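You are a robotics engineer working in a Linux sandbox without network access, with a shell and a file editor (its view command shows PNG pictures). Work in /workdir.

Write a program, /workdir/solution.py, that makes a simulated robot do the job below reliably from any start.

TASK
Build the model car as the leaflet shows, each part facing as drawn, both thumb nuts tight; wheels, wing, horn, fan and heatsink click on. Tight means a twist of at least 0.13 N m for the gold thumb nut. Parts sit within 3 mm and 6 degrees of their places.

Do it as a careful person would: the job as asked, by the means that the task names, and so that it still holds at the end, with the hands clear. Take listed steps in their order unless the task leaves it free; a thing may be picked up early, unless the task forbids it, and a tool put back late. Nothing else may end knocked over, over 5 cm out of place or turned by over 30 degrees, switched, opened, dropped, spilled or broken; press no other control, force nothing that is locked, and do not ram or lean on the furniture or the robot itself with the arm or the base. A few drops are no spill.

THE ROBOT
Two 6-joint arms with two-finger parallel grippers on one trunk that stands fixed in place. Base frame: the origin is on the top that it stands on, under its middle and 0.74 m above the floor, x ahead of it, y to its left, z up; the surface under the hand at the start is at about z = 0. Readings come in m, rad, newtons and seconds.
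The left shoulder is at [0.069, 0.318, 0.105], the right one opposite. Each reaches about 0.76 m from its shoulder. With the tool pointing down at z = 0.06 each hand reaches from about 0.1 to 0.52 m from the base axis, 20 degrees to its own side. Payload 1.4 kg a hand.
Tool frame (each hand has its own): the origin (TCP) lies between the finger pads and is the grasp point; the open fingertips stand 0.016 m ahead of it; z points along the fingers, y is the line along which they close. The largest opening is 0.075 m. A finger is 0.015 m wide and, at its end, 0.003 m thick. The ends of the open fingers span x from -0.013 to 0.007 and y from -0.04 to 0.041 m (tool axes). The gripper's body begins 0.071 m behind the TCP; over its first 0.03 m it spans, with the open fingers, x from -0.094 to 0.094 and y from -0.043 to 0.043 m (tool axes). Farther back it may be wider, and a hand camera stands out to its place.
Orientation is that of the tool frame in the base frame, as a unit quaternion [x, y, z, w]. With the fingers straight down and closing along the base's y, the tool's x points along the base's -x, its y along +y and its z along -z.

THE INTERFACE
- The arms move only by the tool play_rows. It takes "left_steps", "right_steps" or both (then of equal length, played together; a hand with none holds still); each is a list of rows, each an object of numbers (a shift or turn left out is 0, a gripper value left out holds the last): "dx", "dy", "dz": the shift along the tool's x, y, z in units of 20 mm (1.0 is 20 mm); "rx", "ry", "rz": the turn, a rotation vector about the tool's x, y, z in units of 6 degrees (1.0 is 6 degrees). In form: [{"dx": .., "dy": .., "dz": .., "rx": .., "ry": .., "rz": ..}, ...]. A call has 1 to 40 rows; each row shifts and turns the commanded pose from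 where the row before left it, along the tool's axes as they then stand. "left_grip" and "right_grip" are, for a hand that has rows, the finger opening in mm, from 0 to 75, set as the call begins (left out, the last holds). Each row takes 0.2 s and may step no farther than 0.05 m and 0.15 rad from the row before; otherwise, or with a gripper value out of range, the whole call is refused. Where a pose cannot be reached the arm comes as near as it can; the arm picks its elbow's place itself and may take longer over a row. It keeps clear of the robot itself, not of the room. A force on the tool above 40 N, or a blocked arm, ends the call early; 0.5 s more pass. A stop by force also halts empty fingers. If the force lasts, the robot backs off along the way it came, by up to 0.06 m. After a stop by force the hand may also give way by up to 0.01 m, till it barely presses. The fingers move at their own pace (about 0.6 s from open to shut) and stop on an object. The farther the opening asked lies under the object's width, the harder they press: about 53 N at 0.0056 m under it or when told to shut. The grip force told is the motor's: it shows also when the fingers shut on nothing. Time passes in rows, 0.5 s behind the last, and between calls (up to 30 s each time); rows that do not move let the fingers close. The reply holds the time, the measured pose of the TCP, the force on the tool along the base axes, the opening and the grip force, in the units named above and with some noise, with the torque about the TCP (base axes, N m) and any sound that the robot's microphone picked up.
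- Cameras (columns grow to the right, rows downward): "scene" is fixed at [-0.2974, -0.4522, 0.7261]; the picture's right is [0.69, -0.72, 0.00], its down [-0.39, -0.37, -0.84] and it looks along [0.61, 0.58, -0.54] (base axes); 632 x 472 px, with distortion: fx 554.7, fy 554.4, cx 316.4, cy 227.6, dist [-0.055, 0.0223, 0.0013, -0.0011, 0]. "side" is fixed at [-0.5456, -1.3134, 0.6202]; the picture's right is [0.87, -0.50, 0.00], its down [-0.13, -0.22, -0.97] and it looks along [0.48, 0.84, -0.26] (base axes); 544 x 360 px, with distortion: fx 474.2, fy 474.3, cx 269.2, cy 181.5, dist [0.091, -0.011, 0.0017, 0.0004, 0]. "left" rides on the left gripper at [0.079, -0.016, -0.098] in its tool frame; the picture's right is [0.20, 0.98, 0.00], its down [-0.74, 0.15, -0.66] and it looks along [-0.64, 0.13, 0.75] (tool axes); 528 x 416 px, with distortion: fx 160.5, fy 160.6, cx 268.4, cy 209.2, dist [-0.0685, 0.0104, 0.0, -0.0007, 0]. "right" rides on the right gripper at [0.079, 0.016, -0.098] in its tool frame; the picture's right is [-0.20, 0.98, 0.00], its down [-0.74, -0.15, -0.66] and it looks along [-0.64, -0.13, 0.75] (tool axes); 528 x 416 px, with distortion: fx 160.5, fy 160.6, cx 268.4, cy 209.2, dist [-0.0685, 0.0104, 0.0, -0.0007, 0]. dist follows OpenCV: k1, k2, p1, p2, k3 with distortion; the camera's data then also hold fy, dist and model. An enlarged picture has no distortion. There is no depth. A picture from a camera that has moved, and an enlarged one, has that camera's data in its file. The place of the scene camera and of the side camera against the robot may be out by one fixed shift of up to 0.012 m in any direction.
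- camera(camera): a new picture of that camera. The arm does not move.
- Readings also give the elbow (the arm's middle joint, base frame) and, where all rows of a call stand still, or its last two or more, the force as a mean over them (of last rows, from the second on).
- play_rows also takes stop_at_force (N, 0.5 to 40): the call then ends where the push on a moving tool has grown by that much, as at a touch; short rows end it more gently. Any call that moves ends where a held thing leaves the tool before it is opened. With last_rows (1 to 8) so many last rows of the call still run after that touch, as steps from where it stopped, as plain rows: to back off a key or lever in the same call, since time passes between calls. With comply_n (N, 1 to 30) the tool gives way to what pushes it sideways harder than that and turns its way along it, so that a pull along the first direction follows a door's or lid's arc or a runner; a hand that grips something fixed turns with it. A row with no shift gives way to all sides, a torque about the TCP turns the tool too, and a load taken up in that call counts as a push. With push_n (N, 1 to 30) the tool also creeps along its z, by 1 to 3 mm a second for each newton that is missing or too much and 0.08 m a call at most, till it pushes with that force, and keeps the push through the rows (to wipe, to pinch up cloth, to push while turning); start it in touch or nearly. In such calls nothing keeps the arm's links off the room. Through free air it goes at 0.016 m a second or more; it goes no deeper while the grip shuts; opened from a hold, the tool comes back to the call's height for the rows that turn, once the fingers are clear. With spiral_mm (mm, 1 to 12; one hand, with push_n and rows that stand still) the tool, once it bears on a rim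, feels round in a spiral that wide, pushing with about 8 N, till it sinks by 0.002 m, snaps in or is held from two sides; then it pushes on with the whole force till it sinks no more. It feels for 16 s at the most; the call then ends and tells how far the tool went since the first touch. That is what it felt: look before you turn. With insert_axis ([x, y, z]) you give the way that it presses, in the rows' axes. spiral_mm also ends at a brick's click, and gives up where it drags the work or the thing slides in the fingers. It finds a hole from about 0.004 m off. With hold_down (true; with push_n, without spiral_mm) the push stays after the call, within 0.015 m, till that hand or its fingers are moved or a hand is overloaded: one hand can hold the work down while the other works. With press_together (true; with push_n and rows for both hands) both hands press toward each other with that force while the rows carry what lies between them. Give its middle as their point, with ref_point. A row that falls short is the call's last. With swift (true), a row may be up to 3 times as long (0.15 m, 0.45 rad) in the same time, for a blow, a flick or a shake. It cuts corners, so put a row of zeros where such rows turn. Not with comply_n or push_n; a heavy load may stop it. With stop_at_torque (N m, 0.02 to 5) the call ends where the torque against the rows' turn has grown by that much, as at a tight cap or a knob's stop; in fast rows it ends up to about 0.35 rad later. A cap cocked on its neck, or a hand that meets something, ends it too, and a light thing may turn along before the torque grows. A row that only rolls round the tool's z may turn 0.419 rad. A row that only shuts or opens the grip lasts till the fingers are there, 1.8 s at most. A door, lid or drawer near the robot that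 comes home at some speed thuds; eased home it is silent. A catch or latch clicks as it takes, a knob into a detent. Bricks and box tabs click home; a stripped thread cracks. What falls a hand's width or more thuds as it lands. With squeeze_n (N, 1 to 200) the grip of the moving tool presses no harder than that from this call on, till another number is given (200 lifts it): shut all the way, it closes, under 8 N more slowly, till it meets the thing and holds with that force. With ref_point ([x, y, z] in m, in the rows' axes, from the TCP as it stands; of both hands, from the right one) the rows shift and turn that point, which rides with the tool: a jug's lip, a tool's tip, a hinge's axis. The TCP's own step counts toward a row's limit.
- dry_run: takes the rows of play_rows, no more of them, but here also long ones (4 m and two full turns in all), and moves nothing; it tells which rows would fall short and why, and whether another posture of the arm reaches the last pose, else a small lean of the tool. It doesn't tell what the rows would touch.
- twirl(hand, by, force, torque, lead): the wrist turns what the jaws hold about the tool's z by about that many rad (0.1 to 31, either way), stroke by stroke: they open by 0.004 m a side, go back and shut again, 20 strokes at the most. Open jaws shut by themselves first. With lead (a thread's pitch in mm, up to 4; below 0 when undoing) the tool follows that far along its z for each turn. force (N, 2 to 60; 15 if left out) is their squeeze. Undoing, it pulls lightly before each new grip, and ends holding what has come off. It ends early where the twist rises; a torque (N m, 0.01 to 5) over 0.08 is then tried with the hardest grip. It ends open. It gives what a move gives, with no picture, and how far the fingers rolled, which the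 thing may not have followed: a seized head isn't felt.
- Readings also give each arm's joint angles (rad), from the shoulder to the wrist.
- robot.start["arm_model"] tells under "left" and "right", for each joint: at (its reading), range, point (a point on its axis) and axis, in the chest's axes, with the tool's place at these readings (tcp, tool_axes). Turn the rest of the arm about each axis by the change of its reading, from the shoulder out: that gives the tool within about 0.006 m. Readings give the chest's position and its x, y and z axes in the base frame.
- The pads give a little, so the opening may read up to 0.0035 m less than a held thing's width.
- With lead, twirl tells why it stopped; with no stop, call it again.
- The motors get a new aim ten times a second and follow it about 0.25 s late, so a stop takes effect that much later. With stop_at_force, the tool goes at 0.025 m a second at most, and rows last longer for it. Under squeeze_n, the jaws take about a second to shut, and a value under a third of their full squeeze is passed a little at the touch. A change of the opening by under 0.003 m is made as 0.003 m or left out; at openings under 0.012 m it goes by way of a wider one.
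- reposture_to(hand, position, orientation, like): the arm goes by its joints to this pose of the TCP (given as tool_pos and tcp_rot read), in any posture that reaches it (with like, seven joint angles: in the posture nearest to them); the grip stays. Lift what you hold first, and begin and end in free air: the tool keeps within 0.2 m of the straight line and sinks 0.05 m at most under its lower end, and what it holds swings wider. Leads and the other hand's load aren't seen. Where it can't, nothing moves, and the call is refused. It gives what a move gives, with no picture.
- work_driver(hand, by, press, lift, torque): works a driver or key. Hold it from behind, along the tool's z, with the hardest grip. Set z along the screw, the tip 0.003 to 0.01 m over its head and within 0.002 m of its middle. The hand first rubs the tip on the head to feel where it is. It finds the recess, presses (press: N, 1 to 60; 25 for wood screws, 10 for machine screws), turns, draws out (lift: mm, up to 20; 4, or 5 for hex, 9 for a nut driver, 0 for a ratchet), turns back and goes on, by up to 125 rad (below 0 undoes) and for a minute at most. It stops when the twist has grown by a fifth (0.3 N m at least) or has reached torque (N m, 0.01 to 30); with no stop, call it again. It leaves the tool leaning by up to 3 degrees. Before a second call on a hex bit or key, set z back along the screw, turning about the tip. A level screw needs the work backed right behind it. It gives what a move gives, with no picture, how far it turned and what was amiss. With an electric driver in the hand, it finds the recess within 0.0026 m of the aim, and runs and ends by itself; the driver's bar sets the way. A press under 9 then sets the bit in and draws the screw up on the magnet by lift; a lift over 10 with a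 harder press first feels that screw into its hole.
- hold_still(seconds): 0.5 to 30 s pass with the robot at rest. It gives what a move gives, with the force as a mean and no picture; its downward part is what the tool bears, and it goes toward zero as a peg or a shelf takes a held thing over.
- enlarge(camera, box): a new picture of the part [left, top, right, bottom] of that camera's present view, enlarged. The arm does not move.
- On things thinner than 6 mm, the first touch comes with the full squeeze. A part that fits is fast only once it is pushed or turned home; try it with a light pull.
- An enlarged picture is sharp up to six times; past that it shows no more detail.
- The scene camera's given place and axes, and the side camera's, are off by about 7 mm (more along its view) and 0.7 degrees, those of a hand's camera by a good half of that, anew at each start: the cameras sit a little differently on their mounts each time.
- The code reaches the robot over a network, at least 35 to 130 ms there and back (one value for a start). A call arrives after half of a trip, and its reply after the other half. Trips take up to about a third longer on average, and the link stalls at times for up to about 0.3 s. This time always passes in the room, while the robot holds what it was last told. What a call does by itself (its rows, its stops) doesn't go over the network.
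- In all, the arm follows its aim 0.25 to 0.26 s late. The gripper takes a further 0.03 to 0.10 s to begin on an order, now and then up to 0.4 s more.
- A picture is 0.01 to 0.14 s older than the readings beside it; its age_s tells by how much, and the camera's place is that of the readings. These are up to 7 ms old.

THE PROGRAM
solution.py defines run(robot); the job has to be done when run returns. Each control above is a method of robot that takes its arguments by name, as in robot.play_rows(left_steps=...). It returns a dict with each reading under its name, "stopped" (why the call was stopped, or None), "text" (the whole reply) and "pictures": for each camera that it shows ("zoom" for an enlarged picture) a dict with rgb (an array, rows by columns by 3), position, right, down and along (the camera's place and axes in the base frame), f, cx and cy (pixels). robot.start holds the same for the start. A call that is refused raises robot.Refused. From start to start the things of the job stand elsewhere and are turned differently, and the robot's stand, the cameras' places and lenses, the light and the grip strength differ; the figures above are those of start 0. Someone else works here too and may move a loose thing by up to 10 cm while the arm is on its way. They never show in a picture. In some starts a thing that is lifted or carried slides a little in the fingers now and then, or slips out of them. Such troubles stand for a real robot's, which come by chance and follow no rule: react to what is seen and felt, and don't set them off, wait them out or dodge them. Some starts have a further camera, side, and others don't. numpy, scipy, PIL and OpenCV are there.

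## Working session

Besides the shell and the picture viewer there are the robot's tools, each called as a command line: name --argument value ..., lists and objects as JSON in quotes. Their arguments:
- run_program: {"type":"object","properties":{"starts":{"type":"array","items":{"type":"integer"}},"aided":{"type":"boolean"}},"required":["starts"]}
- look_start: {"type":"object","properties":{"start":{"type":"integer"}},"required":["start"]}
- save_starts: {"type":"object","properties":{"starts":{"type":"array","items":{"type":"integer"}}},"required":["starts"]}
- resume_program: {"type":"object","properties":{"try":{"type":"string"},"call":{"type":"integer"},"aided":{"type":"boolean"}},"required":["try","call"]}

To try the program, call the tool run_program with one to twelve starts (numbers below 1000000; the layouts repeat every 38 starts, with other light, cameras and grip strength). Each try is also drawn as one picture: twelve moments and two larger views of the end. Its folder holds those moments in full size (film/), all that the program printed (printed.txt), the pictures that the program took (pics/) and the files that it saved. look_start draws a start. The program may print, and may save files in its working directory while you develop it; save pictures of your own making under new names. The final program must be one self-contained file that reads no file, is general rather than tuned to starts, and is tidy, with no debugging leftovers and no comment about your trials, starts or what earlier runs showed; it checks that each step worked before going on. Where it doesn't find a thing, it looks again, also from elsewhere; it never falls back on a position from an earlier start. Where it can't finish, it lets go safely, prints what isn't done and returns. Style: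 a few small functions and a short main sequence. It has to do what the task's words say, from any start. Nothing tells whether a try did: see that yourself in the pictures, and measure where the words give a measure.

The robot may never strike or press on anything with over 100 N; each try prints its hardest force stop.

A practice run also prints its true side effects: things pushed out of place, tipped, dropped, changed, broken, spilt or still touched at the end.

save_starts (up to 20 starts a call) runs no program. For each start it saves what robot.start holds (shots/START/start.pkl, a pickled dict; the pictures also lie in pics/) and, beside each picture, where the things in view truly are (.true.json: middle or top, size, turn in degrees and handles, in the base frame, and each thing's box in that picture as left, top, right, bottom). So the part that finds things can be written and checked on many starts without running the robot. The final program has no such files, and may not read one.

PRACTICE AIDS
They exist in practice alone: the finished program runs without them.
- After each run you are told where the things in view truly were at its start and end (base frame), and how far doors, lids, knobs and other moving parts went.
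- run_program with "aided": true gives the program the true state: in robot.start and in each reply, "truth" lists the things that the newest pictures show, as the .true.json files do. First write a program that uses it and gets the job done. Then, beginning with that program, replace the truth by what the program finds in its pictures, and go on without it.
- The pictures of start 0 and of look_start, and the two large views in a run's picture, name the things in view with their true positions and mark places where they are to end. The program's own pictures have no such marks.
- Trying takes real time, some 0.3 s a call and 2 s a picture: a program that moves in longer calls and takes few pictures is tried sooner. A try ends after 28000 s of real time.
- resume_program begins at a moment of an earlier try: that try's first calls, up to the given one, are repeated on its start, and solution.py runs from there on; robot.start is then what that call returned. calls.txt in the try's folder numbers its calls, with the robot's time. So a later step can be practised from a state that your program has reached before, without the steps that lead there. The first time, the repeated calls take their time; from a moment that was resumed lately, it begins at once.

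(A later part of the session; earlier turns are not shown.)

```bash
cd /workdir; wc -l dev/src/*; ls runs | tail -8; cat dev/lg dev/sm dev/full dev/res
```

```text
  206 dev/src/10_geometry.py
   32 dev/src/20_kinematics.py
  143 dev/src/30_models.py
  174 dev/src/40_vision.py
   23 dev/src/45_dev.py
  289 dev/src/50_arm.py
  180 dev/src/60_cell.py
  123 dev/src/70_survey.py
  156 dev/src/80_plan.py
  465 dev/src/90_handle.py
 1791 total
038_start3
039_start3
040_start41
040_start44
040_start49
040_start58
040_start59
041_start59
#!/bin/bash
# lg [run] : log without the survey noise; X = more to leave out, N = lines, W = width
d=${1:-$(ls -d /workdir/runs/* | tail -1)}; [ -d "$d" ] || d=$(ls -d /workdir/runs/*$1* | tail -1)
grep -v "suspect\|\] view \|sight \|direct \|CMP\|${X:-in hand\|look }" $d/log.txt | sed 's/  */ /g; s/\[ /[/g; s/ t[0-9]* c[0-9]*\]/]/' | cut -c1-${W:-150} | sed -n "${F:-1},\$p" | head -${N:-60}
#!/bin/bash
# sm batch : troubles and the end of these runs
for d in /workdir/runs/$1*; do echo "== $(basename $d) fitted $(grep -c FITTED $d/log.txt) $(tail -1 $d/log.txt | cut -c1-100)"
grep "TROUBLE\|GIVEUP\|Error\|MISSING\|REFUSED\|stopped in\|NOTE.*left the\|out of reach" $d/log.txt | grep -v "sank and bears" | sed 's/  */ /g; s/ t[0-9]* c[0-9]*\]/]/; s/TROUBLE //' | cut -c1-${W:-110} | uniq -f1 | head -${N:-8}; done
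#!/bin/bash
# freezes the present build for a batch and writes a wrapper that runs it whole
cd /workdir; python3 dev/build.py; d=/tmp/frozen/$(date +%H%M%S); mkdir -p $d; cp dev/car.py dev/devrun.py $d; sed -i "s#sys.path.insert(0,'/workdir/dev')#sys.path.append('/workdir/dev')#" $d/devrun.py
cat > solution.py <<F
import sys; sys.path.insert(0,'$d')
from devrun import *
def run(robot): guard(full,robot)
F
#!/bin/bash
# res run tag from to : writes a solution.py that resumes at a checkpoint; prints try and call
d=$(ls -d /workdir/runs/*$1* | tail -1); f=$(ls $d/ck*$2*.pkl | tail -${N:-1} | head -1); n=$((10#$(basename $f | cut -c3-6)))
cat > /workdir/solution.py <<F
import sys; sys.path.insert(0,'/workdir/dev')
from devrun import *
def go(robot):
    cell=resume(robot,'$(basename $d)',$n)
    $3
def run(robot): guard(go,robot)
F
echo $(basename $d) $n
```

```bash
cd /workdir; cat dev/src/90_handle.py
```

```text
# ---------------------------------------------------------------- taking and placing

CLICKING = 7, 13, 17, 21, 25, 29, 32  # N
TIGHT = 0.22  # N m at the wrist: the 0.13 asked for, and the joint's own friction


def look_in_rack(cell, arm, part):
    """A thin rod shows too little of its distance, so its rack is found first."""
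    picture = arm.picture(part.slot[:3, 3] + 0.6 * part.body.middle, 80)
    others = [entry for entry in cell.view(arm) if entry[0] is not ROD_RACK]
    cell.rod_rack, _, share = fit(picture, ROD_RACK, cell.rod_rack, spread(3, 3, 1, 0.3, 0.3, 0.6), others, (4, 2, 1))
    log("  rack", share, carry(cell.rod_rack, [part.slot[:3, 3]])[0] - part.slot[:3, 3])  #DEV
    return picture, [cell.rod_rack @ part.slot @ turn("x", lean) for lean in rad([0, 3])], spread(0.4, 0.4, 0.2, 2, 2, 0.1)


def look_at(cell, arm, part):
    """Finds a part anew in a close picture."""
    racked = part.slot is not None and gap(part.pose, part.slot)[0] < 10
    if racked and part.thin:
        picture, guesses, doubt = look_in_rack(cell, arm, part)
    else:
        picture, doubt = arm.picture(part.middle, 12 + 1.1 * min(part.body.radius, 55)), spread(3, 3, 2, 0.4, 0.4, 3)
        guesses = [part.pose] + [pose for _, pose in search(picture, part.body, [part.pose], 10, cell.view(arm, part))]
    others = cell.view(arm, part)
    bare_bench(picture, others)
    fits = [fit(picture, part.body, guess, doubt, others, (3, 2, 1)) for guess in guesses]
    found = [(share * likeness(picture, part, pose, others), pose) for pose, _, share in fits]
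    if part.slot is None:
        found.append(recognise(picture, part, part.middle, 10, others, -0.03))
    match, pose = max(found, key=lambda entry: entry[0])
    log("  look", part.name, np.array([f[0] for f in found]), step_of(inv(part.pose) @ pose) * DEG, "at", step_of(pose) * DEG); show("look " + part.name, picture, part.body, pose, others)  #DEV
    if match < 0.3:
        part.lose(part.middle)
        raise Trouble(f"the {part.name} is not where it was")
    part.pose = min(pose @ part.folds, key=lambda folded: gap(folded, part.pose)[1])


def look_in_hand(cell, arm, picture, doubt):
    """Finds how the hand holds its load; if that isn't as it was, the load may have slid between the fingers."""
    part, tool, into_part = arm.load, picture.pose @ inv(arm.mount), adjoint(arm.grasp)
    others = cell.view(arm, part)

    def trial(slip, doubt):
        return fit(picture, part.body, tool @ slip @ inv(arm.grasp), into_part @ doubt @ into_part.T, others, (4, 2, 1))[::2]

    pose, share = trial(HERE, doubt)
    if share < 0.6:
        slips = [shift(x, 0, z) @ turn("y", rad(angle)) for x in (-4, 0, 4) for z in (-4, 0, 4, 8) for angle in (-10, 0, 10)]
        slid = max((trial(slip, spread(3, 0.3, 3, 0.5, 6, 0.5)) for slip in slips), key=lambda result: result[1])
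        log("  slid?", share, slid[1], step_of(inv(tool) @ slid[0] @ arm.grasp) * DEG)  #DEV
        pose, share = slid if slid[1] > max(0.45, share + 0.15) else (pose, share)
    log("  in hand", share, step_of(inv(tool) @ pose @ arm.grasp) * DEG); show("hand " + part.name, picture, part.body, pose, others)  #DEV
    if share > 0.3:
        arm.grasp = inv(pose) @ tool


def centred(grasp, planned):
    """A grasp as the closing fingers leave it: they square the part up and bring it to their middle."""
    return planned @ motion(step_of(inv(planned) @ grasp) * (1, 0, 1, 0, 1, 0))


def pick(cell, part, stop, number):
    """Takes a part off the bench by one of its grasps."""
    arm, grasp, width = stop.arm, stop.folds[number] @ part.grasps[number], part.widths[number]
    offsets = along(stop.way, 3)
    postures, scene = arm.joints(shift(*offsets.T) @ part.pose @ grasp), cell.scene(arm, part)
    opening = max(np.minimum(width + np.array([24, 18, 13, 8]), 75), key=lambda wide: min(4, arm.room(postures, scene[1:], wide).min()))
    clear = np.min([arm.room(postures, [(part.body, part.pose)], max(0, width + more)).min(1) for more in (-12, -4, 4)], 0) > 4
    near = offsets[np.argmax(clear) if clear.any() else -1]
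    cell.approach(arm, shift(*offsets[-1]) @ part.pose @ grasp, (0, 0, 1), opening)
    look_at(cell, arm, part)
    if max(gap(part.pose, stop.pose)) > 12:
        raise Trouble(f"the {part.name} has been moved")
    for offset in [*stop.way[-2:0:-1], near]:
        arm.slide(shift(*offset) @ part.pose @ grasp)
    look_at(cell, arm, part)
    arm.settle(shift(*near) @ part.pose @ grasp, 1.2, 4, unit(near))
    arm.slide(part.pose @ grasp, 5)
    arm.settle(part.pose @ grasp, 1, 2, (0, 0, 0))
    arm.grip(0)
    log("  gripped", arm.width, "of", width, "opening", opening, "near", near, (arm.tool - part.pose @ grasp)[:3, 3])  #DEV
    if not width - 4 < arm.width < width + 2:
        arm.grip(opening)
        arm.slide(shift(*stop.way[1]) @ arm.tool)
        arm.shunned.append(stop.tools[number])
        raise Trouble(f"the fingers missed the {part.name}")
    arm.load, arm.grasp = part, inv(stop.folds[number]) @ centred(inv(part.pose) @ arm.tool, grasp)
    start, arm.held, part.placed = arm.tool, arm.width, False
    for offset in stop.way[1:]:
        arm.slide(shift(*offset) @ start)
    look_in_hand(cell, arm, arm.picture(carry(arm.tool @ inv(arm.grasp), [part.body.middle])[0], 12 + 1.1 * min(part.body.radius, 55)),
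                 spread(1.5, 0.5, 1.5, 0.7, 2, 0.7))


def creep(arm, direction, force, **options):
    """Creeps along a direction of the world till the tool pushes with that force."""
    ahead = links(arm.line(shift(*direction) @ arm.tool, 10)[-1])[3]
    axis = unit((inv(arm.command) @ (ahead - links(arm.posture)[3]))[:3, 3])
    before = arm.tool  #DEV
    arm.play([solve(arm.command)] * 3, push_n=force, insert_axis=list(axis), **options)
    log("  crept", force, options, "moved", (arm.tool - before)[:3, 3], "F", arm.reply[arm.name + "_contact_force"])  #DEV


def press(arm, point, direction, forces):
    """Presses with one force after the other, till something snaps in or the hand slips away; then eases off."""
    start = arm.tool
    for force in forces:
        ran, moved = arm.bear(point, force * direction), (arm.tool - start)[:3, 3]
        log("  bore", force, "moved", moved, gap(arm.tool, start)[1], "F", arm.reply[arm.name + "_contact_force"])  #DEV
        if arm.snapped or not ran or moved @ direction > 11 or norm(np.cross(moved, direction)) > 5:
            break
    while force > 8:
        force = max(4, force - 12)
        arm.bear(point, force * direction)


def measure(cell, arm, target):
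    """Looks at the load and the car in one picture; tells how the load lies off a pose."""
    if gap(arm.command, arm.reading)[0] > 3 or norm(arm.reply[arm.name + "_contact_force"]) > 7:
        arm.restate(arm.reading)
    picture = arm.picture(target[:3, 3] + target[:3, 2] * arm.load.entry, 70)
    cell.sight(arm, picture)
    look_in_hand(cell, arm, picture, spread(0.7, 0.3, 0.7, 0.5, 1, 0.5))
    return step_of(inv(target) @ arm.tool @ inv(arm.grasp))


def look_from_aside(cell, arm, part):
    """Takes the camera to where it sees a part from another side."""
    point = np.r_[part.middle[:2], carry(part.pose, part.body.corners)[:, 2].max() + 1]

    def bearing(q):
        return unit((arm.frames(q)[3] @ arm.mount)[:3, 3] - point)

    before = bearing(arm.q)
    cell.withdraw(arm, UP)
    views = [q for q, seen in cell.viewpoints(arm, point[None], (110, 190), 0) if seen[0]]
    if views:
        cell.travel(arm, min(views, key=lambda q: 10 * max(0.6, bearing(q) @ before) + norm(q - arm.q)))


def match_views(part, views, pose, doubt):
    """Fits a part to several pictures. Gives how well it then matches them all, its pose, and the share of its edges found."""
    for picture, others in views:
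        pose, told, _ = fit(picture, part.body, pose, doubt, others, (3, 2, 1))
        doubt = inv(inv(doubt) + told)
    shares = [fit(picture, part.body, pose, JITTER, others, (1,))[2] for picture, others in views]
    return sum(share * (0.05 + likeness(picture, part, pose, others)) for share, (picture, others) in zip(shares, views)), pose, max(shares)


def inspect(cell, arm, part, height):
    """Finds how a part that has been let go lies off its seat; from a second side too, unless it is down to that height."""
    views, seat = [], min(part.seat @ part.folds, key=lambda folded: gap(folded, part.pose)[1])
    trials = [(guess, spread(0.7, 0.7, 3, 2, 2, 2), 1) for guess in (part.pose, seat, seat @ shift(z=part.entry / 2))]
    trials += [(seat, spread(0.7, 0.7, 0.7, 1, 1, 1.5), 1.1)] * (part.fastening != "thread")
    for again in False, True:
        if again:
            look_from_aside(cell, arm, part)
        picture = arm.picture(part.middle, 70)
        cell.sight(arm, picture)
        views.insert(0, (picture, cell.view(arm, part)))
        bare_bench(*views[0])
        results = [(benefit, *match_views(part, views, guess, doubt)) for guess, doubt, benefit in trials]
        _, _, pose, share = max(results, key=lambda result: result[0] * result[1])
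        off = step_of(inv(seat) @ pose)
        log("  INSPECT", part.name, np.array([f[1] for f in results]), share, off * DEG); show("seated " + part.name, picture, part.body, pose, views[0][1])  #DEV
        if share > 0.25 and norm(off[:2]) < 2.5 and off[2] < height and norm(off[3:5]) < rad(10 if part.fastening else 4):
            break
    if share < 0.25:
        part.lose(part.middle)
        raise Trouble(f"the {part.name} is not on its seat")
    part.pose = pose
    return off


def bring(cell, arm, target, rise):
    cell.withdraw(arm, (0, 0, 1))
    cell.approach(arm, shift(*rise) @ target @ arm.grasp, unit(rise))


def let_go(arm, opening):
    part, arm.load = arm.load, None
    part.pose = arm.tool @ inv(arm.grasp)
    arm.grip(opening)
    arm.restate(arm.reading)


def set_down(cell, arm, target, rise):
    """Puts the load on the bench."""
    part = arm.load
    bring(cell, arm, target, rise)
    arm.slide(shift(z=4) @ target @ arm.grasp)
    creep(arm, -UP, 3)
    let_go(arm, arm.width + 12)
    arm.slide(shift(*rise) @ arm.tool)


def engage(cell, arm, target):
    """Lines the load up over its seat by sight and lowers it till it has entered."""
    part, up = arm.load, target[:3, 2]
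    for _ in range(3):
        for height, within in (part.entry + 6, 1.5), (part.entry + 2, 0.5):
            measure(cell, arm, target)
            arm.slide(shift(*up * height) @ target @ arm.grasp, 5)
            arm.settle(shift(*up * height) @ target @ arm.grasp, within, free=up)
        log("  aligned", step_of(inv(target) @ arm.tool @ inv(arm.grasp)) * DEG)  #DEV
        arm.slide(shift(*up * (part.entry - 1.5)) @ target @ arm.grasp, 2)
        arm.settle(shift(*up * (part.entry - 1.5)) @ target @ arm.grasp, 0.7, 3, up)
        log("  entering", step_of(inv(target) @ arm.tool @ inv(arm.grasp)) * DEG)  #DEV
        arm.slide(shift(*up * max(part.entry - 7, part.drop - 1)) @ target @ arm.grasp, 2)
        for attempt in range(3):
            if attempt < 2:
                press(arm, target[:3, 3], -up, [(5,), (7, 10)][attempt])
            else:
                creep(arm, -up, 5, spiral_mm=3)
            off = measure(cell, arm, target)
            log("  pushed", off * DEG)  #DEV
            if arm.snapped or (off[2] < part.caught and norm(off[:2]) < 4):
                return
        arm.restate(arm.reading)
        arm.slide(shift(*up * (part.entry + 8 - off[2])) @ arm.tool)
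    raise Trouble(f"the {part.name} doesn't enter its seat")


def touch(cell, arms, spots):
    """Brings shut fingertips over the best of these spots, each a pose with z pointing out of a surface."""
    rolls, tilts = (np.ravel(grid) for grid in np.meshgrid(rad(np.arange(0, 360, 15)), rad(np.arange(0, 80, 15))))
    tips, choices = turn("z", rolls) @ turn("y", np.pi + tilts) @ shift(np.where(tilts, -7, -3.5), 0, -16), []
    for arm, spot in itertools.product(arms, spots):
        postures = arm.joints(spot @ shift(z=[[4], [10], [20]]) @ tips)
        fine = ~np.isnan(postures).any((0, 2))
        rooms = arm.room(postures[:, fine], cell.scene(arm), 0)
        rooms[..., HAND_BALLS[:, 2].clip(0).nonzero()[0]] += 6
        for room, q, tilt, tip in zip(rooms.min((0, 2)), postures[0, fine], tilts[fine], tips[fine]):
            choices += [(2 * tilt + 15 / room + strain(q) + (arm is not cell.busy), arm, spot, tip)] if room > 1.5 else []
    if not choices:
        raise Trouble("the hands can't get at a place to press")
    _, arm, spot, tip = min(choices, key=lambda choice: choice[0])
    log("  touch", arm.name, spot[:3, 3], np.degrees(np.arccos(-tip[2, 2])))  #DEV
    cell.approach(arm, spot @ shift(z=12) @ tip, spot[:3, 2], 0)
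    cell.sight(arm, arm.picture(spot[:3, 3], 90))
    arm.slide(spot @ shift(z=6) @ tip, 4)
    arm.settle(spot @ shift(z=6) @ tip, 1, 4, spot[:3, 2])
    return arm


def lift_off(cell, arm, up):
    arm.restate(arm.reading)
    arm.slide(shift(*15 * up) @ arm.tool)
    cell.withdraw(arm, up)


def fingertip(arm):
    return carry(arm.tool, [(3.5, 0, 16)])[0]


def poke(cell, part):
    """Presses a part home with a fingertip; behind the stand, the left hand keeps the car from tipping. Tells whether it clicked."""
    (left, right), up = cell.arms, part.seat[:3, 2]
    cell.withdraw(cell.busy, up)
    if part.seat[1, 3] < STAND_END and part.fastening:
        touch(cell, [left], [shift(-25, 80, DECK), shift(-28, 25, DECK + 28), shift(31, 14, DECK + 17)])
        left.holding = True
        for force in 4, 10, 20:
            left.bear(fingertip(left), -force * UP)
    try:
        arm = touch(cell, [right] if left.holding else cell.arms, [part.seat @ shift(z=2.5 if part.name == "wing" else part.body.high[2])])
        arm.slide(shift(*-5 * up) @ arm.tool, 3)
        press(arm, fingertip(arm), -up, CLICKING if part.fastening else (5, 10))
        lift_off(cell, arm, up)
    finally:
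        if left.holding:
            left.bear(fingertip(left), -8 * UP)
            lift_off(cell, left, UP)
            cell.travel(right, HOME)
            left.holding, cell.busy = False, left
    return arm.snapped


def pinch_pose(cell, part):
    """The arm and the pose for a pinch: the outer finger slants so that its tip, not its blade, meets the wheel."""
    out, choices = part.seat[0, 2], []
    grids = np.meshgrid(rad(np.arange(-90, 91, 3)), rad([90, -90]), rad([13, 10, 7, 4, 1]), [-2.5, 0, 2.5])
    leans, flips, slants, asides = (np.ravel(grid) for grid in grids)
    tools = (shift(out * 47, part.seat[1, 3], AXLE) @ turn("x", leans) @ shift(z=3.8) @ turn("y", np.pi + out * slants)
             @ shift(-24.5 * out) @ turn("z", flips) @ shift(asides - 3, 0, -16))
    for arm in cell.arms:
        postures = arm.joints(tools @ shift(z=[[-2], [-12], [-24]]))
        fine = ~np.isnan(postures).any((0, 2))
        rooms = arm.room(postures[:, fine], cell.scene(arm), 56).min((0, 2))
        costs = tools[fine, 2, 2] + 4 / np.maximum(rooms, 0.01) + strain(postures[0, fine]) + np.abs(asides[fine]) / 4 + 60 * (slants[fine] - rad(10)) ** 2
        choices += [(cost + (arm is not cell.busy), arm, tool) for cost, tool in zip(costs, tools[fine]) if cost < 20]
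    if not choices:
        raise Trouble("the hands can't get round the wheel")
    _, arm, tool = min(choices, key=lambda choice: choice[0])
    log("  pinch", arm.name, len(choices), _, tool[:3, 2], np.degrees(arm.joints(tool)))  #DEV
    return arm, tool


def pinch(cell, part):
    """Squeezes a wheel home between one finger on its hub and the other behind the axle's mount. Tells whether it clicked."""
    cell.withdraw(cell.busy, part.seat[:3, 2])
    arm, tool = pinch_pose(cell, part)
    cell.approach(arm, tool @ shift(z=-24), -tool[:3, 2], 56)
    for height in 24, 10:
        cell.sight(arm, arm.picture(part.seat[:3, 3], 120))
        arm.slide(tool @ shift(z=-height), 6)
        arm.settle(tool @ shift(z=-height), 0.8, 4, tool[:3, 2])
    arm.slide(tool @ shift(z=1.5), 3)
    arm.settle(tool, 0.8, 2, (0, 0, 0))
    log("  at", (arm.tool - tool)[:3, 3]); show("pinch", arm.picture(part.seat[:3, 3], 70))  #DEV
    arm.grip(0)
    log("  pinched", arm.width, (arm.tool - tool)[:3, 3], arm.reply[arm.name + "_grasp_force"]); show("pinch", arm.picture(part.seat[:3, 3], 70))  #DEV
    arm.grip(56)
    arm.slide(tool @ shift(z=-24))
    cell.withdraw(arm, -tool[:3, 2])
    return arm.snapped


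def ring(cell, arm, part, grasp):
    """Postures that turn the hand clockwise round a nut's stud, as far as the wrist goes."""
    postures = arm.joints(part.seat @ turn("z", -rad(np.arange(0, 720, 6))) @ grasp)
    fine = np.abs(postures[:, 5]) < rad(108)
    fine[fine] = arm.room(postures[fine], cell.scene(arm, part)[2:], 30).min(1) > 0
    runs = np.split(np.arange(len(fine)), np.flatnonzero(np.diff(fine)) + 1)
    run = max(runs, key=lambda run: fine[run].sum())
    if fine[run].sum() < 8:
        raise Trouble("there is no room to turn the thumb nut")
    return postures[run]


def wind_back(arm, postures):
    nearest = np.abs(postures[:, 5] - arm.q[5]).argmin()
    arm.slide(arm.frames(postures[nearest])[3])
    arm.play(postures[nearest::-1])


def screw(cell, part):
    """Runs a nut down with light strokes, then turns it with a firm grip till the wrist bears well over the twist asked for."""
    arm, height = cell.busy, (inv(part.seat) @ part.pose)[2, 3]
    start = ring(cell, arm, part, shift(z=height + 19) @ turn("y", np.pi) @ shift(-1))[0]
    cell.approach(arm, arm.frames(start)[3], UP, 31)
    for stroke in range(22):
        postures = ring(cell, arm, part, shift(z=height + 19) @ turn("y", np.pi) @ shift(-1))
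        wind_back(arm, postures)
        arm.settle(arm.frames(postures[0])[3], 0.7, 3)
        height, twists = inspect(cell, arm, part, 15)[2], []
        firm, lower = height < 0.2 or stroke > 12, 0.3 if height < 5 else 3
        postures = ring(cell, arm, part, shift(z=height + 19 - lower) @ turn("y", np.pi) @ shift(-1))
        arm.grip(0, squeeze_n=50 if firm else 20)
        for chunk in postures[1:, None] if firm else [postures[1:]]:
            ran = arm.play(chunk)
            twists.append(-np.dot(arm.reply[arm.name + "_ft_torque"], arm.reading[:3, 2]))
            if not ran or sum(twists[-4:]) / 4 > TIGHT or norm((arm.tool - part.seat)[:2, 3]) > 5:
                break
        log("  stroke", stroke, firm, np.array(twists), arm.width)  #DEV
        arm.restate(arm.reading)
        arm.grip(31, squeeze_n=200)
        tight = firm and sum(twists[-4:]) / 4 > TIGHT
        if tight:
            break
    lift_off(cell, arm, UP)
    return tight


def mount(cell, arm, target, rise):
    """Puts the load on its seat, and clicks it in if that can be done without letting go. Behind the stand the push
    slants toward it, lest the car tips."""
    part, up = arm.load, target[:3, 2]
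    bring(cell, arm, target, rise)
    checkpoint(cell, "over " + part.name)  #DEV
    engage(cell, arm, target)
    if part.fastening == "click" and not arm.snapped:
        overhang = max(0, STAND_END - target[1, 3])
        press(arm, target[:3, 3], unit(np.array([0, overhang / 150, -1])), CLICKING[:4] if overhang else CLICKING)
    let_go(arm, arm.width + 7)
    part.placed, part.fast = True, arm.snapped
    arm.slide(shift(*rise) @ arm.tool)
    checkpoint(cell, "placed " + part.name)  #DEV


def secure(cell, part):
    """Checks a part that has been put on its seat; presses, pinches or screws it home if it isn't yet."""
    height = part.entry if part.fastening else 6 if part.thin else 2.3
    off = np.zeros(6) if part.fast else inspect(cell, cell.busy, part, height)
    astray, tilt = norm(off[:2]), np.degrees(norm(off[3:5]))
    if astray > 3.5 or off[2] > part.entry + 1.5 or tilt > 14:
        part.placed = False
        raise Trouble(f"the {part.name} has missed its seat")
    if part.fast or (not part.fastening and off[2] < height and tilt < 4.5):
        part.fitted, part.pose = True, min(part.seat @ part.folds, key=lambda folded: gap(folded, part.pose)[1])
        cell.withdraw(cell.busy, part.seat[:3, 2])
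        log("FITTED", part.name)  #DEV
    else:
        part.fast = dict(thread=screw, pinch=pinch).get(part.fastening, poke)(cell, part)


def move(cell, part):
    """Carries a part to its seat or to a better place; if that fails twice, back to where it lay."""
    start, end, number = sound_plan(cell, part)
    arm = start.arm
    pick(cell, part, start, number)
    for stop in end, end, start:
        target = stop.pose @ stop.folds[number]
        try:
            if stop.pose is part.seat:
                return mount(cell, arm, target, stop.way[-1])
            return set_down(cell, arm, shift(*stop.way[-2]) @ target, stop.way[-1] - stop.way[-2])
        except Trouble as trouble:
            if not arm.load or stop is start:
                raise
            log("TROUBLE", trouble); checkpoint(cell, "trouble")  #DEV
            print(trouble)
            arm.shunned.append(stop.tools[number])


def unload(cell):
    """Lowers what a hand still holds till it rests on something, and lets go."""
    for arm in cell.arms:
        for _ in range(20):
            if arm.load and np.isnan(arm.joints(shift(z=-12) @ arm.tool)).any() or arm.load and not arm.slide(shift(z=-12) @ arm.tool, stop_at_force=6):
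                break
        if arm.load:
            part = arm.load
            let_go(arm, arm.width + 12)
            part.lose(part.middle)


def install(cell, part):
    """Takes the steps that a part needs, one after the other, till it is seen or heard to be fitted."""
    for arm in cell.arms:
        arm.allow_for_play()
        arm.snapped = False
    patience = 14
    while patience > 0:
        try:
            patience -= 1
            if part.pose is None:
                survey(cell, [part], part.lost_at)
            (secure if part.placed else move)(cell, part)
        except Trouble as trouble:
            log("TROUBLE", trouble); checkpoint(cell, "trouble")  #DEV
            print(trouble)
            patience -= 6 * isinstance(trouble, Impasse)
            unload(cell)
        if part.fitted:
            checkpoint(cell, "done " + part.name)  #DEV
            return True
    return False


def run(robot):
    cell = Cell(robot)
    try:
        get_bearings(cell)
        survey(cell, cell.parts)
        checkpoint(cell, "survey")  #DEV
        for part in cell.parts:
            if not install(cell, part):
                break
    except Trouble as trouble:
        print(trouble)
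    for arm in cell.arms:
        cell.make_way(arm)
    missing = [part.name for part in cell.parts if not part.fitted]
    print("Not fitted: " + ", ".join(missing) if missing else "The car is built.")
```

```bash
cd /workdir; cat dev/src/80_plan.py dev/src/60_cell.py
```

```text
# ---------------------------------------------------------------- choosing grasps

def strain(q):
    """The cost of postures near the ends of the joints' ranges."""
    return 5 * np.exp((0.04 - np.minimum(q - LOWEST, HIGHEST - q)) / 0.06).sum(-1)


class Stop:
    """A pose of a part, the way (shifts from that pose) by which it leaves or arrives, and what each grasp costs there."""

    def __init__(self, cell, arm, part, pose, way, slack, wanted=True):
        self.arm, self.pose, self.way = arm, pose, np.array(way, float)
        tools = pose @ part.folds[:, None] @ part.grasps
        openings = np.broadcast_to(np.minimum(part.widths + slack, 75), tools.shape[:2])
        costs, scene = np.where(wanted, np.zeros(tools.shape[:2]), np.inf), cell.scene(arm, part)
        worst = np.zeros(costs.shape)
        for tool in arm.shunned:
            far, turned = gap(tools, tool)
            costs += 25 * np.exp(-(far / 20) ** 2 - (turned / 20) ** 2)
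        for offset in along(self.way, 12):
            live = np.isfinite(costs + worst)
            q = arm.joints(shift(*offset) @ tools[live])
            cost, fine = np.full(len(q), np.inf), ~np.isnan(q[:, 0])
            if fine.any():
                q, opening = q[fine], openings[live][fine]
                room = arm.room(q, scene, opening)
                room = (room - np.where(np.arange(room.shape[1]) < arm.balls[:, 4].nonzero()[0].size, 0, 3)).min(1)
                cost[fine] = np.where(room > 0.5, 6 / (np.abs(room) + 0.3) + strain(q), np.inf)
            worst[live] = np.maximum(worst[live], cost)
        costs += worst
        self.costs, self.folds, self.tools = costs.min(0), part.folds[costs.argmin(0)], tools[costs.argmin(0), range(len(part.grasps))]


def along(way, spacing):
    return np.concatenate([way[:1]] + [np.linspace(a, b, 2 + int(norm(b - a) / spacing))[1:] for a, b in zip(way, way[1:])])


def ways_out(cell, arm, part, pose):
    """The ways by which a part can be taken off the bench: straight up, or else first sideways."""
    scene, skin = cell.scene(arm, part)[1:], carry(pose, part.skin)
    if part.slot is not None and gap(pose, part.slot)[0] < 8:
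        return [[(0, 0, 0), (0, 0, 35)]]

    def free(way):
        room = clearance(scene, skin + along(np.array(way), 5)[:, None], 0)
        return room.min() > min(2, room[0].min() - 0.5)

    if free([(0, 0, 0), (0, 0, 40)]):
        return [[(0, 0, 0), (0, 0, 40)]]
    sides = [[[(0, 0, 0), (*far * side, 0), (*far * side, 40)] for far in range(10, 120, 10)] for side in turn("z", rad(range(0, 360, 20)))[:, :2, 0]]
    return sorted(filter(None, (next(filter(free, ways), None) for ways in sides)), key=lambda way: norm(way[1]))[:9]


def seat_way(part):
    return np.outer([part.drop, part.entry + 14], part.seat[:3, 2])


def cheapest(part, starts, ends):
    """The best of all moves between these stops: (cost, start, end, number of the grasp)."""
    moves = [(start.costs + end.costs + part.awkward, start, end) for start in starts for end in ends if start.arm is end.arm]
    return min(((costs.min(), start, end, costs.argmin()) for costs, start, end in moves), key=lambda move: move[0], default=(np.inf,))


def departures(cell, part):
    if part.slot is None and part.pose[2, 3] < 6 and part.pose[2, 2] > 0.95:
        part.pose = shift(*part.pose[:2, 3]) @ turn("z", np.arctan2(part.pose[1, 0], part.pose[0, 0]))
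    return [Stop(cell, arm, part, part.pose, way, 8) for arm in cell.arms for way in ways_out(cell, arm, part, part.pose)]


def out_of_grasp(cell, part):
    return all((stop.costs + part.awkward).min() > 25 for stop in departures(cell, part))


def discomfort(cell, scene, skin):
    """How badly a thing would lie for the hands: too far off, too near an arm's foot, or hemmed in."""
    reach = min(norm(skin.mean(0)[:2] - arm.base[:2, 3]) for arm in cell.arms)
    return max(0, reach - 430, 220 - reach) / 4 + 45 - clearance(scene, skin, 0, 45.0).min()


def strokes(cell, part, strap):
    """Ways to push a part along the bench with the strap's edge: how badly it lies then, the strap's last pose, and its way."""
    scene, skin = cell.scene(cell.arms[0], part, strap)[1:], carry(part.pose, part.skin)
    least = min(3, clearance(scene, skin, 0).min() - 0.5)
    for heading in rad(np.arange(0, 360, 15)):
        push, outcomes = turn("z", heading)[:3, 0], []
        for far in range(10, 131, 10):
            if clearance(scene, skin + far * push, 0).min() < least:
                break
            outcomes.append((discomfort(cell, scene, skin + far * push) + far / 20, far))
        cost, far = min(outcomes, default=(0, 0))
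        for slant, side, beyond in itertools.product(rad([0, -22, 22]), (1, -1), (15, 35)) if far > 15 else ():
            frame = shift(*part.middle[:2], 4) @ turn("z", heading + slant)
            pose = frame @ shift(carry(inv(frame), skin)[:, 0].min() - 16, side * (69 - beyond))
            for back in 0, 40, 80, 120:
                entry = side * back * frame[:3, 1]
                way = np.array([(far + 8) * push, 0 * push, entry, entry + 45 * UP])
                blade = carry(pose, strap.skin) + along(way, 8)[:, None]
                if clearance(scene, blade, 0).min() > 3:
                    yield cost + 8 * abs(slant) + 30 / beyond + back / 40, shift(*way[0]) @ pose, way - way[0]
                    break


def plan_stroke(cell, part, strap):
    """The best stroke of the strap against a part, as a move from where the strap lies."""
    starts, best = departures(cell, strap), (np.inf,)
    for cost, pose, way in sorted(strokes(cell, part, strap), key=lambda stroke: stroke[0]):
        if cost + 4 > best[0]:
            break
        ends = [Stop(cell, start.arm, strap, pose, way, 0, np.isfinite(start.costs)) for start in starts]
        move = cheapest(strap, starts, ends)
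        best = min(best, (cost + move[0], *move[1:]), key=lambda entry: entry[0])
    if not np.isfinite(best[0]):
        raise Impasse(f"the {part.name} lies where the hands can't get at it")
    log("  stroke", part.name, best[1].arm.name, best[0], "push", -best[2].way[1], "entry", best[2].way[2] - best[2].way[1], "grasp", strap.grasps[best[3]][:3, 3], best[1].costs[best[3]], best[2].costs[best[3]])  #DEV
    return best[1:]


def plan(cell, part):
    """The next move for a part: to its seat if that goes well with one grasp, or else to a better place on the bench."""
    starts = departures(cell, part)
    ends = [Stop(cell, arm, part, part.seat, seat_way(part), 5, part.final) for arm in cell.arms]
    best = cheapest(part, starts, ends)
    ideal = min((end.costs + part.awkward).min() for end in ends)
    total, draw = best[0], cell.random.normal
    log("  direct", part.name, best[0], "ideal", ideal, np.array([min((s.costs + part.awkward).min() for s in starts if s.arm is a) for a in cell.arms if starts]))  #DEV
    for attempt in range(400 * np.isfinite(ideal)):
        if total < ideal + 6 + attempt / 12 and (attempt == 0 or attempt > 25):
            break
        spot = cell.mounts @ shift(draw(290, 90), cell.random.choice([-230, 0, 0, 230]) + draw(0, 90))
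        pose = spot @ turn("z", cell.random.uniform(0, 2 * np.pi)) @ shift(*-part.body.middle[:2])
        if abs(pose[0, 3] + 40) > 330 or clearance(cell.scene(cell.arms[0], part)[1:], carry(pose, part.skin), 0, 30.0).min() < 30:
            continue
        stops = [Stop(cell, arm, part, pose, [(0, 0, 0), (0, 0, 30)], 14,
                      np.isfinite([stop.costs for stop in starts + ends if stop.arm is arm]).any(0)) for arm in cell.arms]
        move = cheapest(part, starts, stops)
        if move[0] / 2 + cheapest(part, stops, ends)[0] + 3 < total:
            total, best = move[0] / 2 + cheapest(part, stops, ends)[0] + 3, move
    if not np.isfinite(total):
        raise Impasse(f"no grasp takes the {part.name} to its seat")
    log("  plan", part.name, best[1].arm.name, "total", total, "seat" if best[2].pose is part.seat else best[2].pose[:2, 3], "way", best[1].way[-1], "width", part.widths[best[3]], "tilt", np.degrees(np.arccos(-part.grasps[best[3]][2, 2])), "awk", part.awkward[best[3]], best[1].costs[best[3]], best[2].costs[best[3]])  #DEV
    return best[1:]


def sound_plan(cell, part):
    """A move at both ends of which the robot's guard lets the hand be."""
    for _ in range(6):
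        start, end, number = plan(cell, part)
        cell.make_way(start.arm)
        barred = [stop.tools[number] for stop in (start, end) if not stop.arm.allows(stop.tools[number])]
        if not barred:
            return start, end, number
        log("  barred")  #DEV
        start.arm.shunned += barred
    raise Trouble(f"the hands can't get at the {part.name}")


# ---------------------------------------------------------------- the bench as the robot knows it

TRUNK = Body(rod(0, 0, 62, 0, 65, "skip") + rod(0, 0, 40, 65, 700, "skip"))
FOOT = Body(box(-35, 0, 84, 212, 0, 10, "skip") + box(-30, 0, 94, 176, 0, 57, "skip") + box(-28, 0, 100, 70, 0, 108, "skip"))
WORKING = np.array([0, 0.45, 1.3, 1.4, 0, 0])
LIFTS = [(-8, 0, 4), (0, -10, 4), (-16, 0, 8), (-20, 12, 4), (-12, -12, 12), (-30, 10, 10), (-40, 25, 0), (-35, 0, 20)]


class Cell:
    def __init__(self, robot):
        self.robot, self.arms, self.parts = robot, [Arm(robot, "left"), Arm(robot, "right")], kit()
        self.random, self.mounts, self.rod_rack, self.busy = np.random.default_rng(0), HERE, HERE, None

    def robot_body(self):
        return [(TRUNK, self.mounts)] + [(FOOT, arm.base @ shift(*arm.flaws[:2], -arm.foot[2, 3])) for arm in self.arms]

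    def scene(self, arm, *without):
        """Everything that an arm could run into or that could be in its view, but these parts."""
        other = self.arms[arm is self.arms[0]]
        parts = [(part.body, part.pose) for part in self.parts if part.pose is not None and part not in without and part is not arm.load]
        return [(TABLE, HERE), (CHASSIS, HERE), (RACKS, HERE), (ROD_RACK, self.rod_rack), (ROOM, HERE), *self.robot_body(), *other.bulk(), *parts]

    def view(self, arm, *without):
        """The scene, with the arm's own hand and load."""
        load = [(arm.load.body, arm.tool @ inv(arm.grasp))] if arm.load and arm.load not in without else []
        return self.scene(arm, *without) + [arm.hand()] + load

    def route(self, arm, goal, opening, extra=(), margin=14.0):
        """Postures by which an arm gets to a goal without touching anything; with a smaller margin if it has to be."""
        scene, load = self.scene(arm) + list(extra), arm.cargo()
        ends = np.array([arm.q, goal])
        spare, places = arm.room(ends, scene, opening, load), arm.frames(ends)[3]

        def free(start, end):
            postures = np.linspace(start, end, 3 + int(np.abs(end - start) @ (550, 550, 400, 250, 200, 130) / 20))
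            far, turned = gap(places[:, None], arm.frames(postures)[3])
            allowed = np.minimum(spare, spare.min(1, keepdims=True) + 4)[:, None] - 1 + 0.2 * (far + turned)[..., None]
            return (arm.room(postures, scene, opening, load) > np.minimum(allowed.min(0), margin)).all()

        if free(*ends):
            return [goal]
        trees = [[arm.q]], [[goal]]
        for attempt, side in itertools.product(range(70), (0, 1)):
            if attempt < len(LIFTS):
                path, step = trees[side][0], np.r_[0, rad(LIFTS[attempt]), 0, 0]
            else:
                path = trees[side][self.random.integers(len(trees[side]))]
                step = (HOME - path[-1]) * self.random.uniform(0, 0.5, 6) + self.random.normal(0, 0.15, 6)
            path = path + [np.clip(path[-1] + step, LOWEST + 0.03, HIGHEST - 0.03)]
            if free(*path[-2:]):
                trees[side].append(path)
                for other in sorted(trees[1 - side], key=lambda other: norm(other[-1] - path[-1]))[:4]:
                    if free(path[-1], other[-1]):
                        return (other + path[::-1] if side else path + other[::-1])[1:]
        if margin < 4:
            raise Trouble(f"no free way for the {arm.name} arm")
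        return self.route(arm, goal, opening, extra, margin - 5.5)

    def make_way(self, arm):
        """Sends the other arm home, unless it holds the car down."""
        other = self.arms[arm is self.arms[0]]
        if np.abs(other.q - HOME).max() > 0.1 and not other.holding:
            other.swing(self.route(other, HOME, other.opening))

    def travel(self, arm, goal, opening=None, extra=()):
        self.make_way(arm)
        self.busy, width = arm, arm.width if opening is None else max(arm.width, opening)
        arm.swing(self.route(arm, goal, width, extra), opening)

    def roomy(self, arm, tool, way, opening):
        """The first pose along a way at which the hand and its load are well clear of everything, or else the best."""
        tools = shift(*np.outer(way, range(0, 60, 6))) @ tool
        postures = arm.joints(tools)
        count = np.argmax(np.r_[np.isnan(postures[:, 0]), True])
        if not count:
            raise Trouble(f"the {arm.name} arm can't reach that far")
        return tools[np.argmax(np.minimum(arm.room(postures[:count], self.scene(arm), opening, arm.cargo()).min(1), 13) - np.arange(count) / 9)]

    def approach(self, arm, tool, way, opening=None):
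        """Takes the hand to a pose, at last straight against a way."""
        start = self.roomy(arm, tool, way, arm.width if opening is None else opening)
        self.travel(arm, arm.joints(start), opening)
        if gap(start, tool)[0] > 1:
            arm.slide(tool)

    def withdraw(self, arm, way):
        goal = self.roomy(arm, arm.tool, way, arm.width)
        if gap(arm.tool, goal)[0] > 1:
            arm.slide(goal)

    def sight(self, arm, picture, roughly=False):
        """Sets a picture's pose right by the chassis in it, and lets the arm learn from that."""
        others, guesses = [entry for entry in self.view(arm) if entry[0] is not CHASSIS], [HERE]
        if roughly:
            eye = picture.pose
            tipped = [eye @ turn("x", angle) @ inv(eye) for angle in rad([0, 3.5, -3.5])[:1 if arm.sightings else 3]]
            guesses += [pose for _, pose in search(picture, CHASSIS, tipped, 20 if arm.sightings else 45, others[:1])]
        doubt = arm.camera_doubt() * 2
        pose, told, share = max((fit(picture, CHASSIS, guess, doubt, others, (3, 2, 1) if roughly else (2, 1)) for guess in guesses),
                                key=lambda result: result[2])
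        log("  sight", arm.name, share, "tcp off", step_of(inv(arm.tool) @ inv(pose) @ arm.tool) * DEG)  #DEV
        if roughly or share < 0.45: show("sight", picture, CHASSIS, pose, others)  #DEV
        if share > 0.45:
            picture.pose = inv(pose) @ picture.pose
            arm.learn(picture.pose, told)
        return share > 0.45

    def viewpoints(self, arm, targets, reach, floor, count=25):
        """Free postures, with all of the arm above some floor, from which the hand's camera is aimed at one of these
        points; and which of the points it then sees."""
        draw, n = self.random.uniform, 1500
        aims = targets[self.random.integers(len(targets), size=n)]
        heading = np.arctan2(*(aims - arm.base[:3, 3]).T[1::-1])
        tools = turn("z", heading) @ turn("y", rad(draw(115, 195, n))) @ turn("x", rad(draw(-40, 40, n))) @ turn("z", rad(draw(-100, 100, n)))
        cameras = tools @ arm.mount
        rays = unit(np.c_[draw(-0.3, 0.3, n), draw(-0.8, -0.4, n), np.ones(n)]) * draw(*reach, (n, 1))
        tools[:, :3, 3] = aims - cameras[:, :3, 3] - np.einsum("nij,nj->ni", cameras[:, :3, :3], rays)
        postures = arm.joints(tools)
        postures = postures[~np.isnan(postures[:, 0])][:10 * count]
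        scene = self.scene(arm)
        postures = postures[arm.room(postures, scene + [layer(floor)], 75).min(1, initial=20) >= 19][:count]
        hand, found = Body(fingers(75) + PALM), []
        for q in postures:
            tool = arm.frames(q)[3]
            found.append((q, visible(Picture(arm.lens, tool @ arm.mount), targets, scene + [(hand, tool)], 1.3 * reach[1])))
        return found


def layer(height):
    """The space up to some height, to keep out of while it is not known what lies on the bench."""
    return Body(box(0, 0, 2000, 3000, 0, height, "skip")), HERE


def visible(picture, points, scene, reach):
    rays = points - picture.pose[:3, 3]
    seen = picture.inside(picture.pixels(points), 18) & (norm(rays, axis=1) < reach) & (unit(rays) @ picture.pose[:3, 2] > 0.45)
    seen[seen] = cast(scene, picture.pose[:3, 3], rays[seen])[0] > 0.99
    return seen


def chassis_in(data):
    """Where a picture shows the chassis in the base frame, and how clearly."""
    picture, table = Picture(data, camera_pose(data)), [(TABLE, shift(400))]
    guesses = [shift(x, y) for x in (280, 400) for y in range(-240, 601, 120)]
    found = [entry for guess in guesses for entry in search(picture, CHASSIS, [guess], 70, table)]
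    fits = [fit(picture, CHASSIS, pose, spread(12, 12, 6, 0.6, 0.6, 2), table, (3, 2, 1)) for _, pose in sorted(found, key=lambda entry: -entry[0])[:3]]
    return max(((share, pose) for pose, _, share in fits), key=lambda entry: entry[0], default=(0, HERE))


def get_bearings(cell):
    """Folds the arms, finds the chassis, and lets each arm learn its flaws by looking at it from many postures."""
    share, pose = chassis_in(cell.robot.start["pictures"]["scene"])
    for arm in cell.arms:
        arm.swing([arm.q + rad([0, -12, -2, 0, 0, 0]), np.r_[arm.q[0], HOME[1:]], HOME], 75)
    for camera in cell.robot.start["pictures"]:
        if share < 0.33:
            share, pose = chassis_in(cell.robot.camera(camera=camera)["pictures"][camera])
    log("chassis", share, step_of(pose) * DEG)  #DEV
    if share < 0.33:
        raise Trouble("the chassis is nowhere to be seen")
    cell.mounts = inv(shift(*pose[:2, 3]) @ turn("z", step_of(pose)[5]))
    for arm in cell.arms:
        arm.base = cell.mounts @ arm.foot
    marks = np.array([(x, y, DECK + 9.0) for x in (-45, 0, 45) for y in range(-180, 181, 45)])
    for arm in cell.arms:
        arm.base, steady = cell.mounts @ arm.foot, False
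        for _ in range(12):
            floor = 85 if arm.sightings else 125
            views = cell.viewpoints(arm, marks, (190 if arm.sightings else 260, max(330, norm(arm.base[:2, 3]) - 300)), floor)
            if not views or len(arm.sightings) >= 7:
                break
            q = max(views, key=lambda view: view[1].sum() * min([2.5] + [norm((view[0] - old[0]) * (2, 1, 1, 1, 2, 1)) for old in arm.sightings]))[0]
            cell.travel(arm, q, extra=[layer(floor - 20)])
            steady = steady or arm.find_fingers()
            cell.sight(arm, arm.picture(np.array([0, 0, DECK]), 140), roughly=len(arm.sightings) < 4)
        cell.mounts = shift(*(arm.frames(WORKING)[3] - arm.base @ links(WORKING)[3])[:2, 3]) @ cell.mounts
        log("mounts", step_of(inv(cell.mounts)) * DEG)  #DEV
        log("flaws", arm.name, arm.flaws * np.r_[DEG, DEG, [57.3] * 9])  #DEV
```

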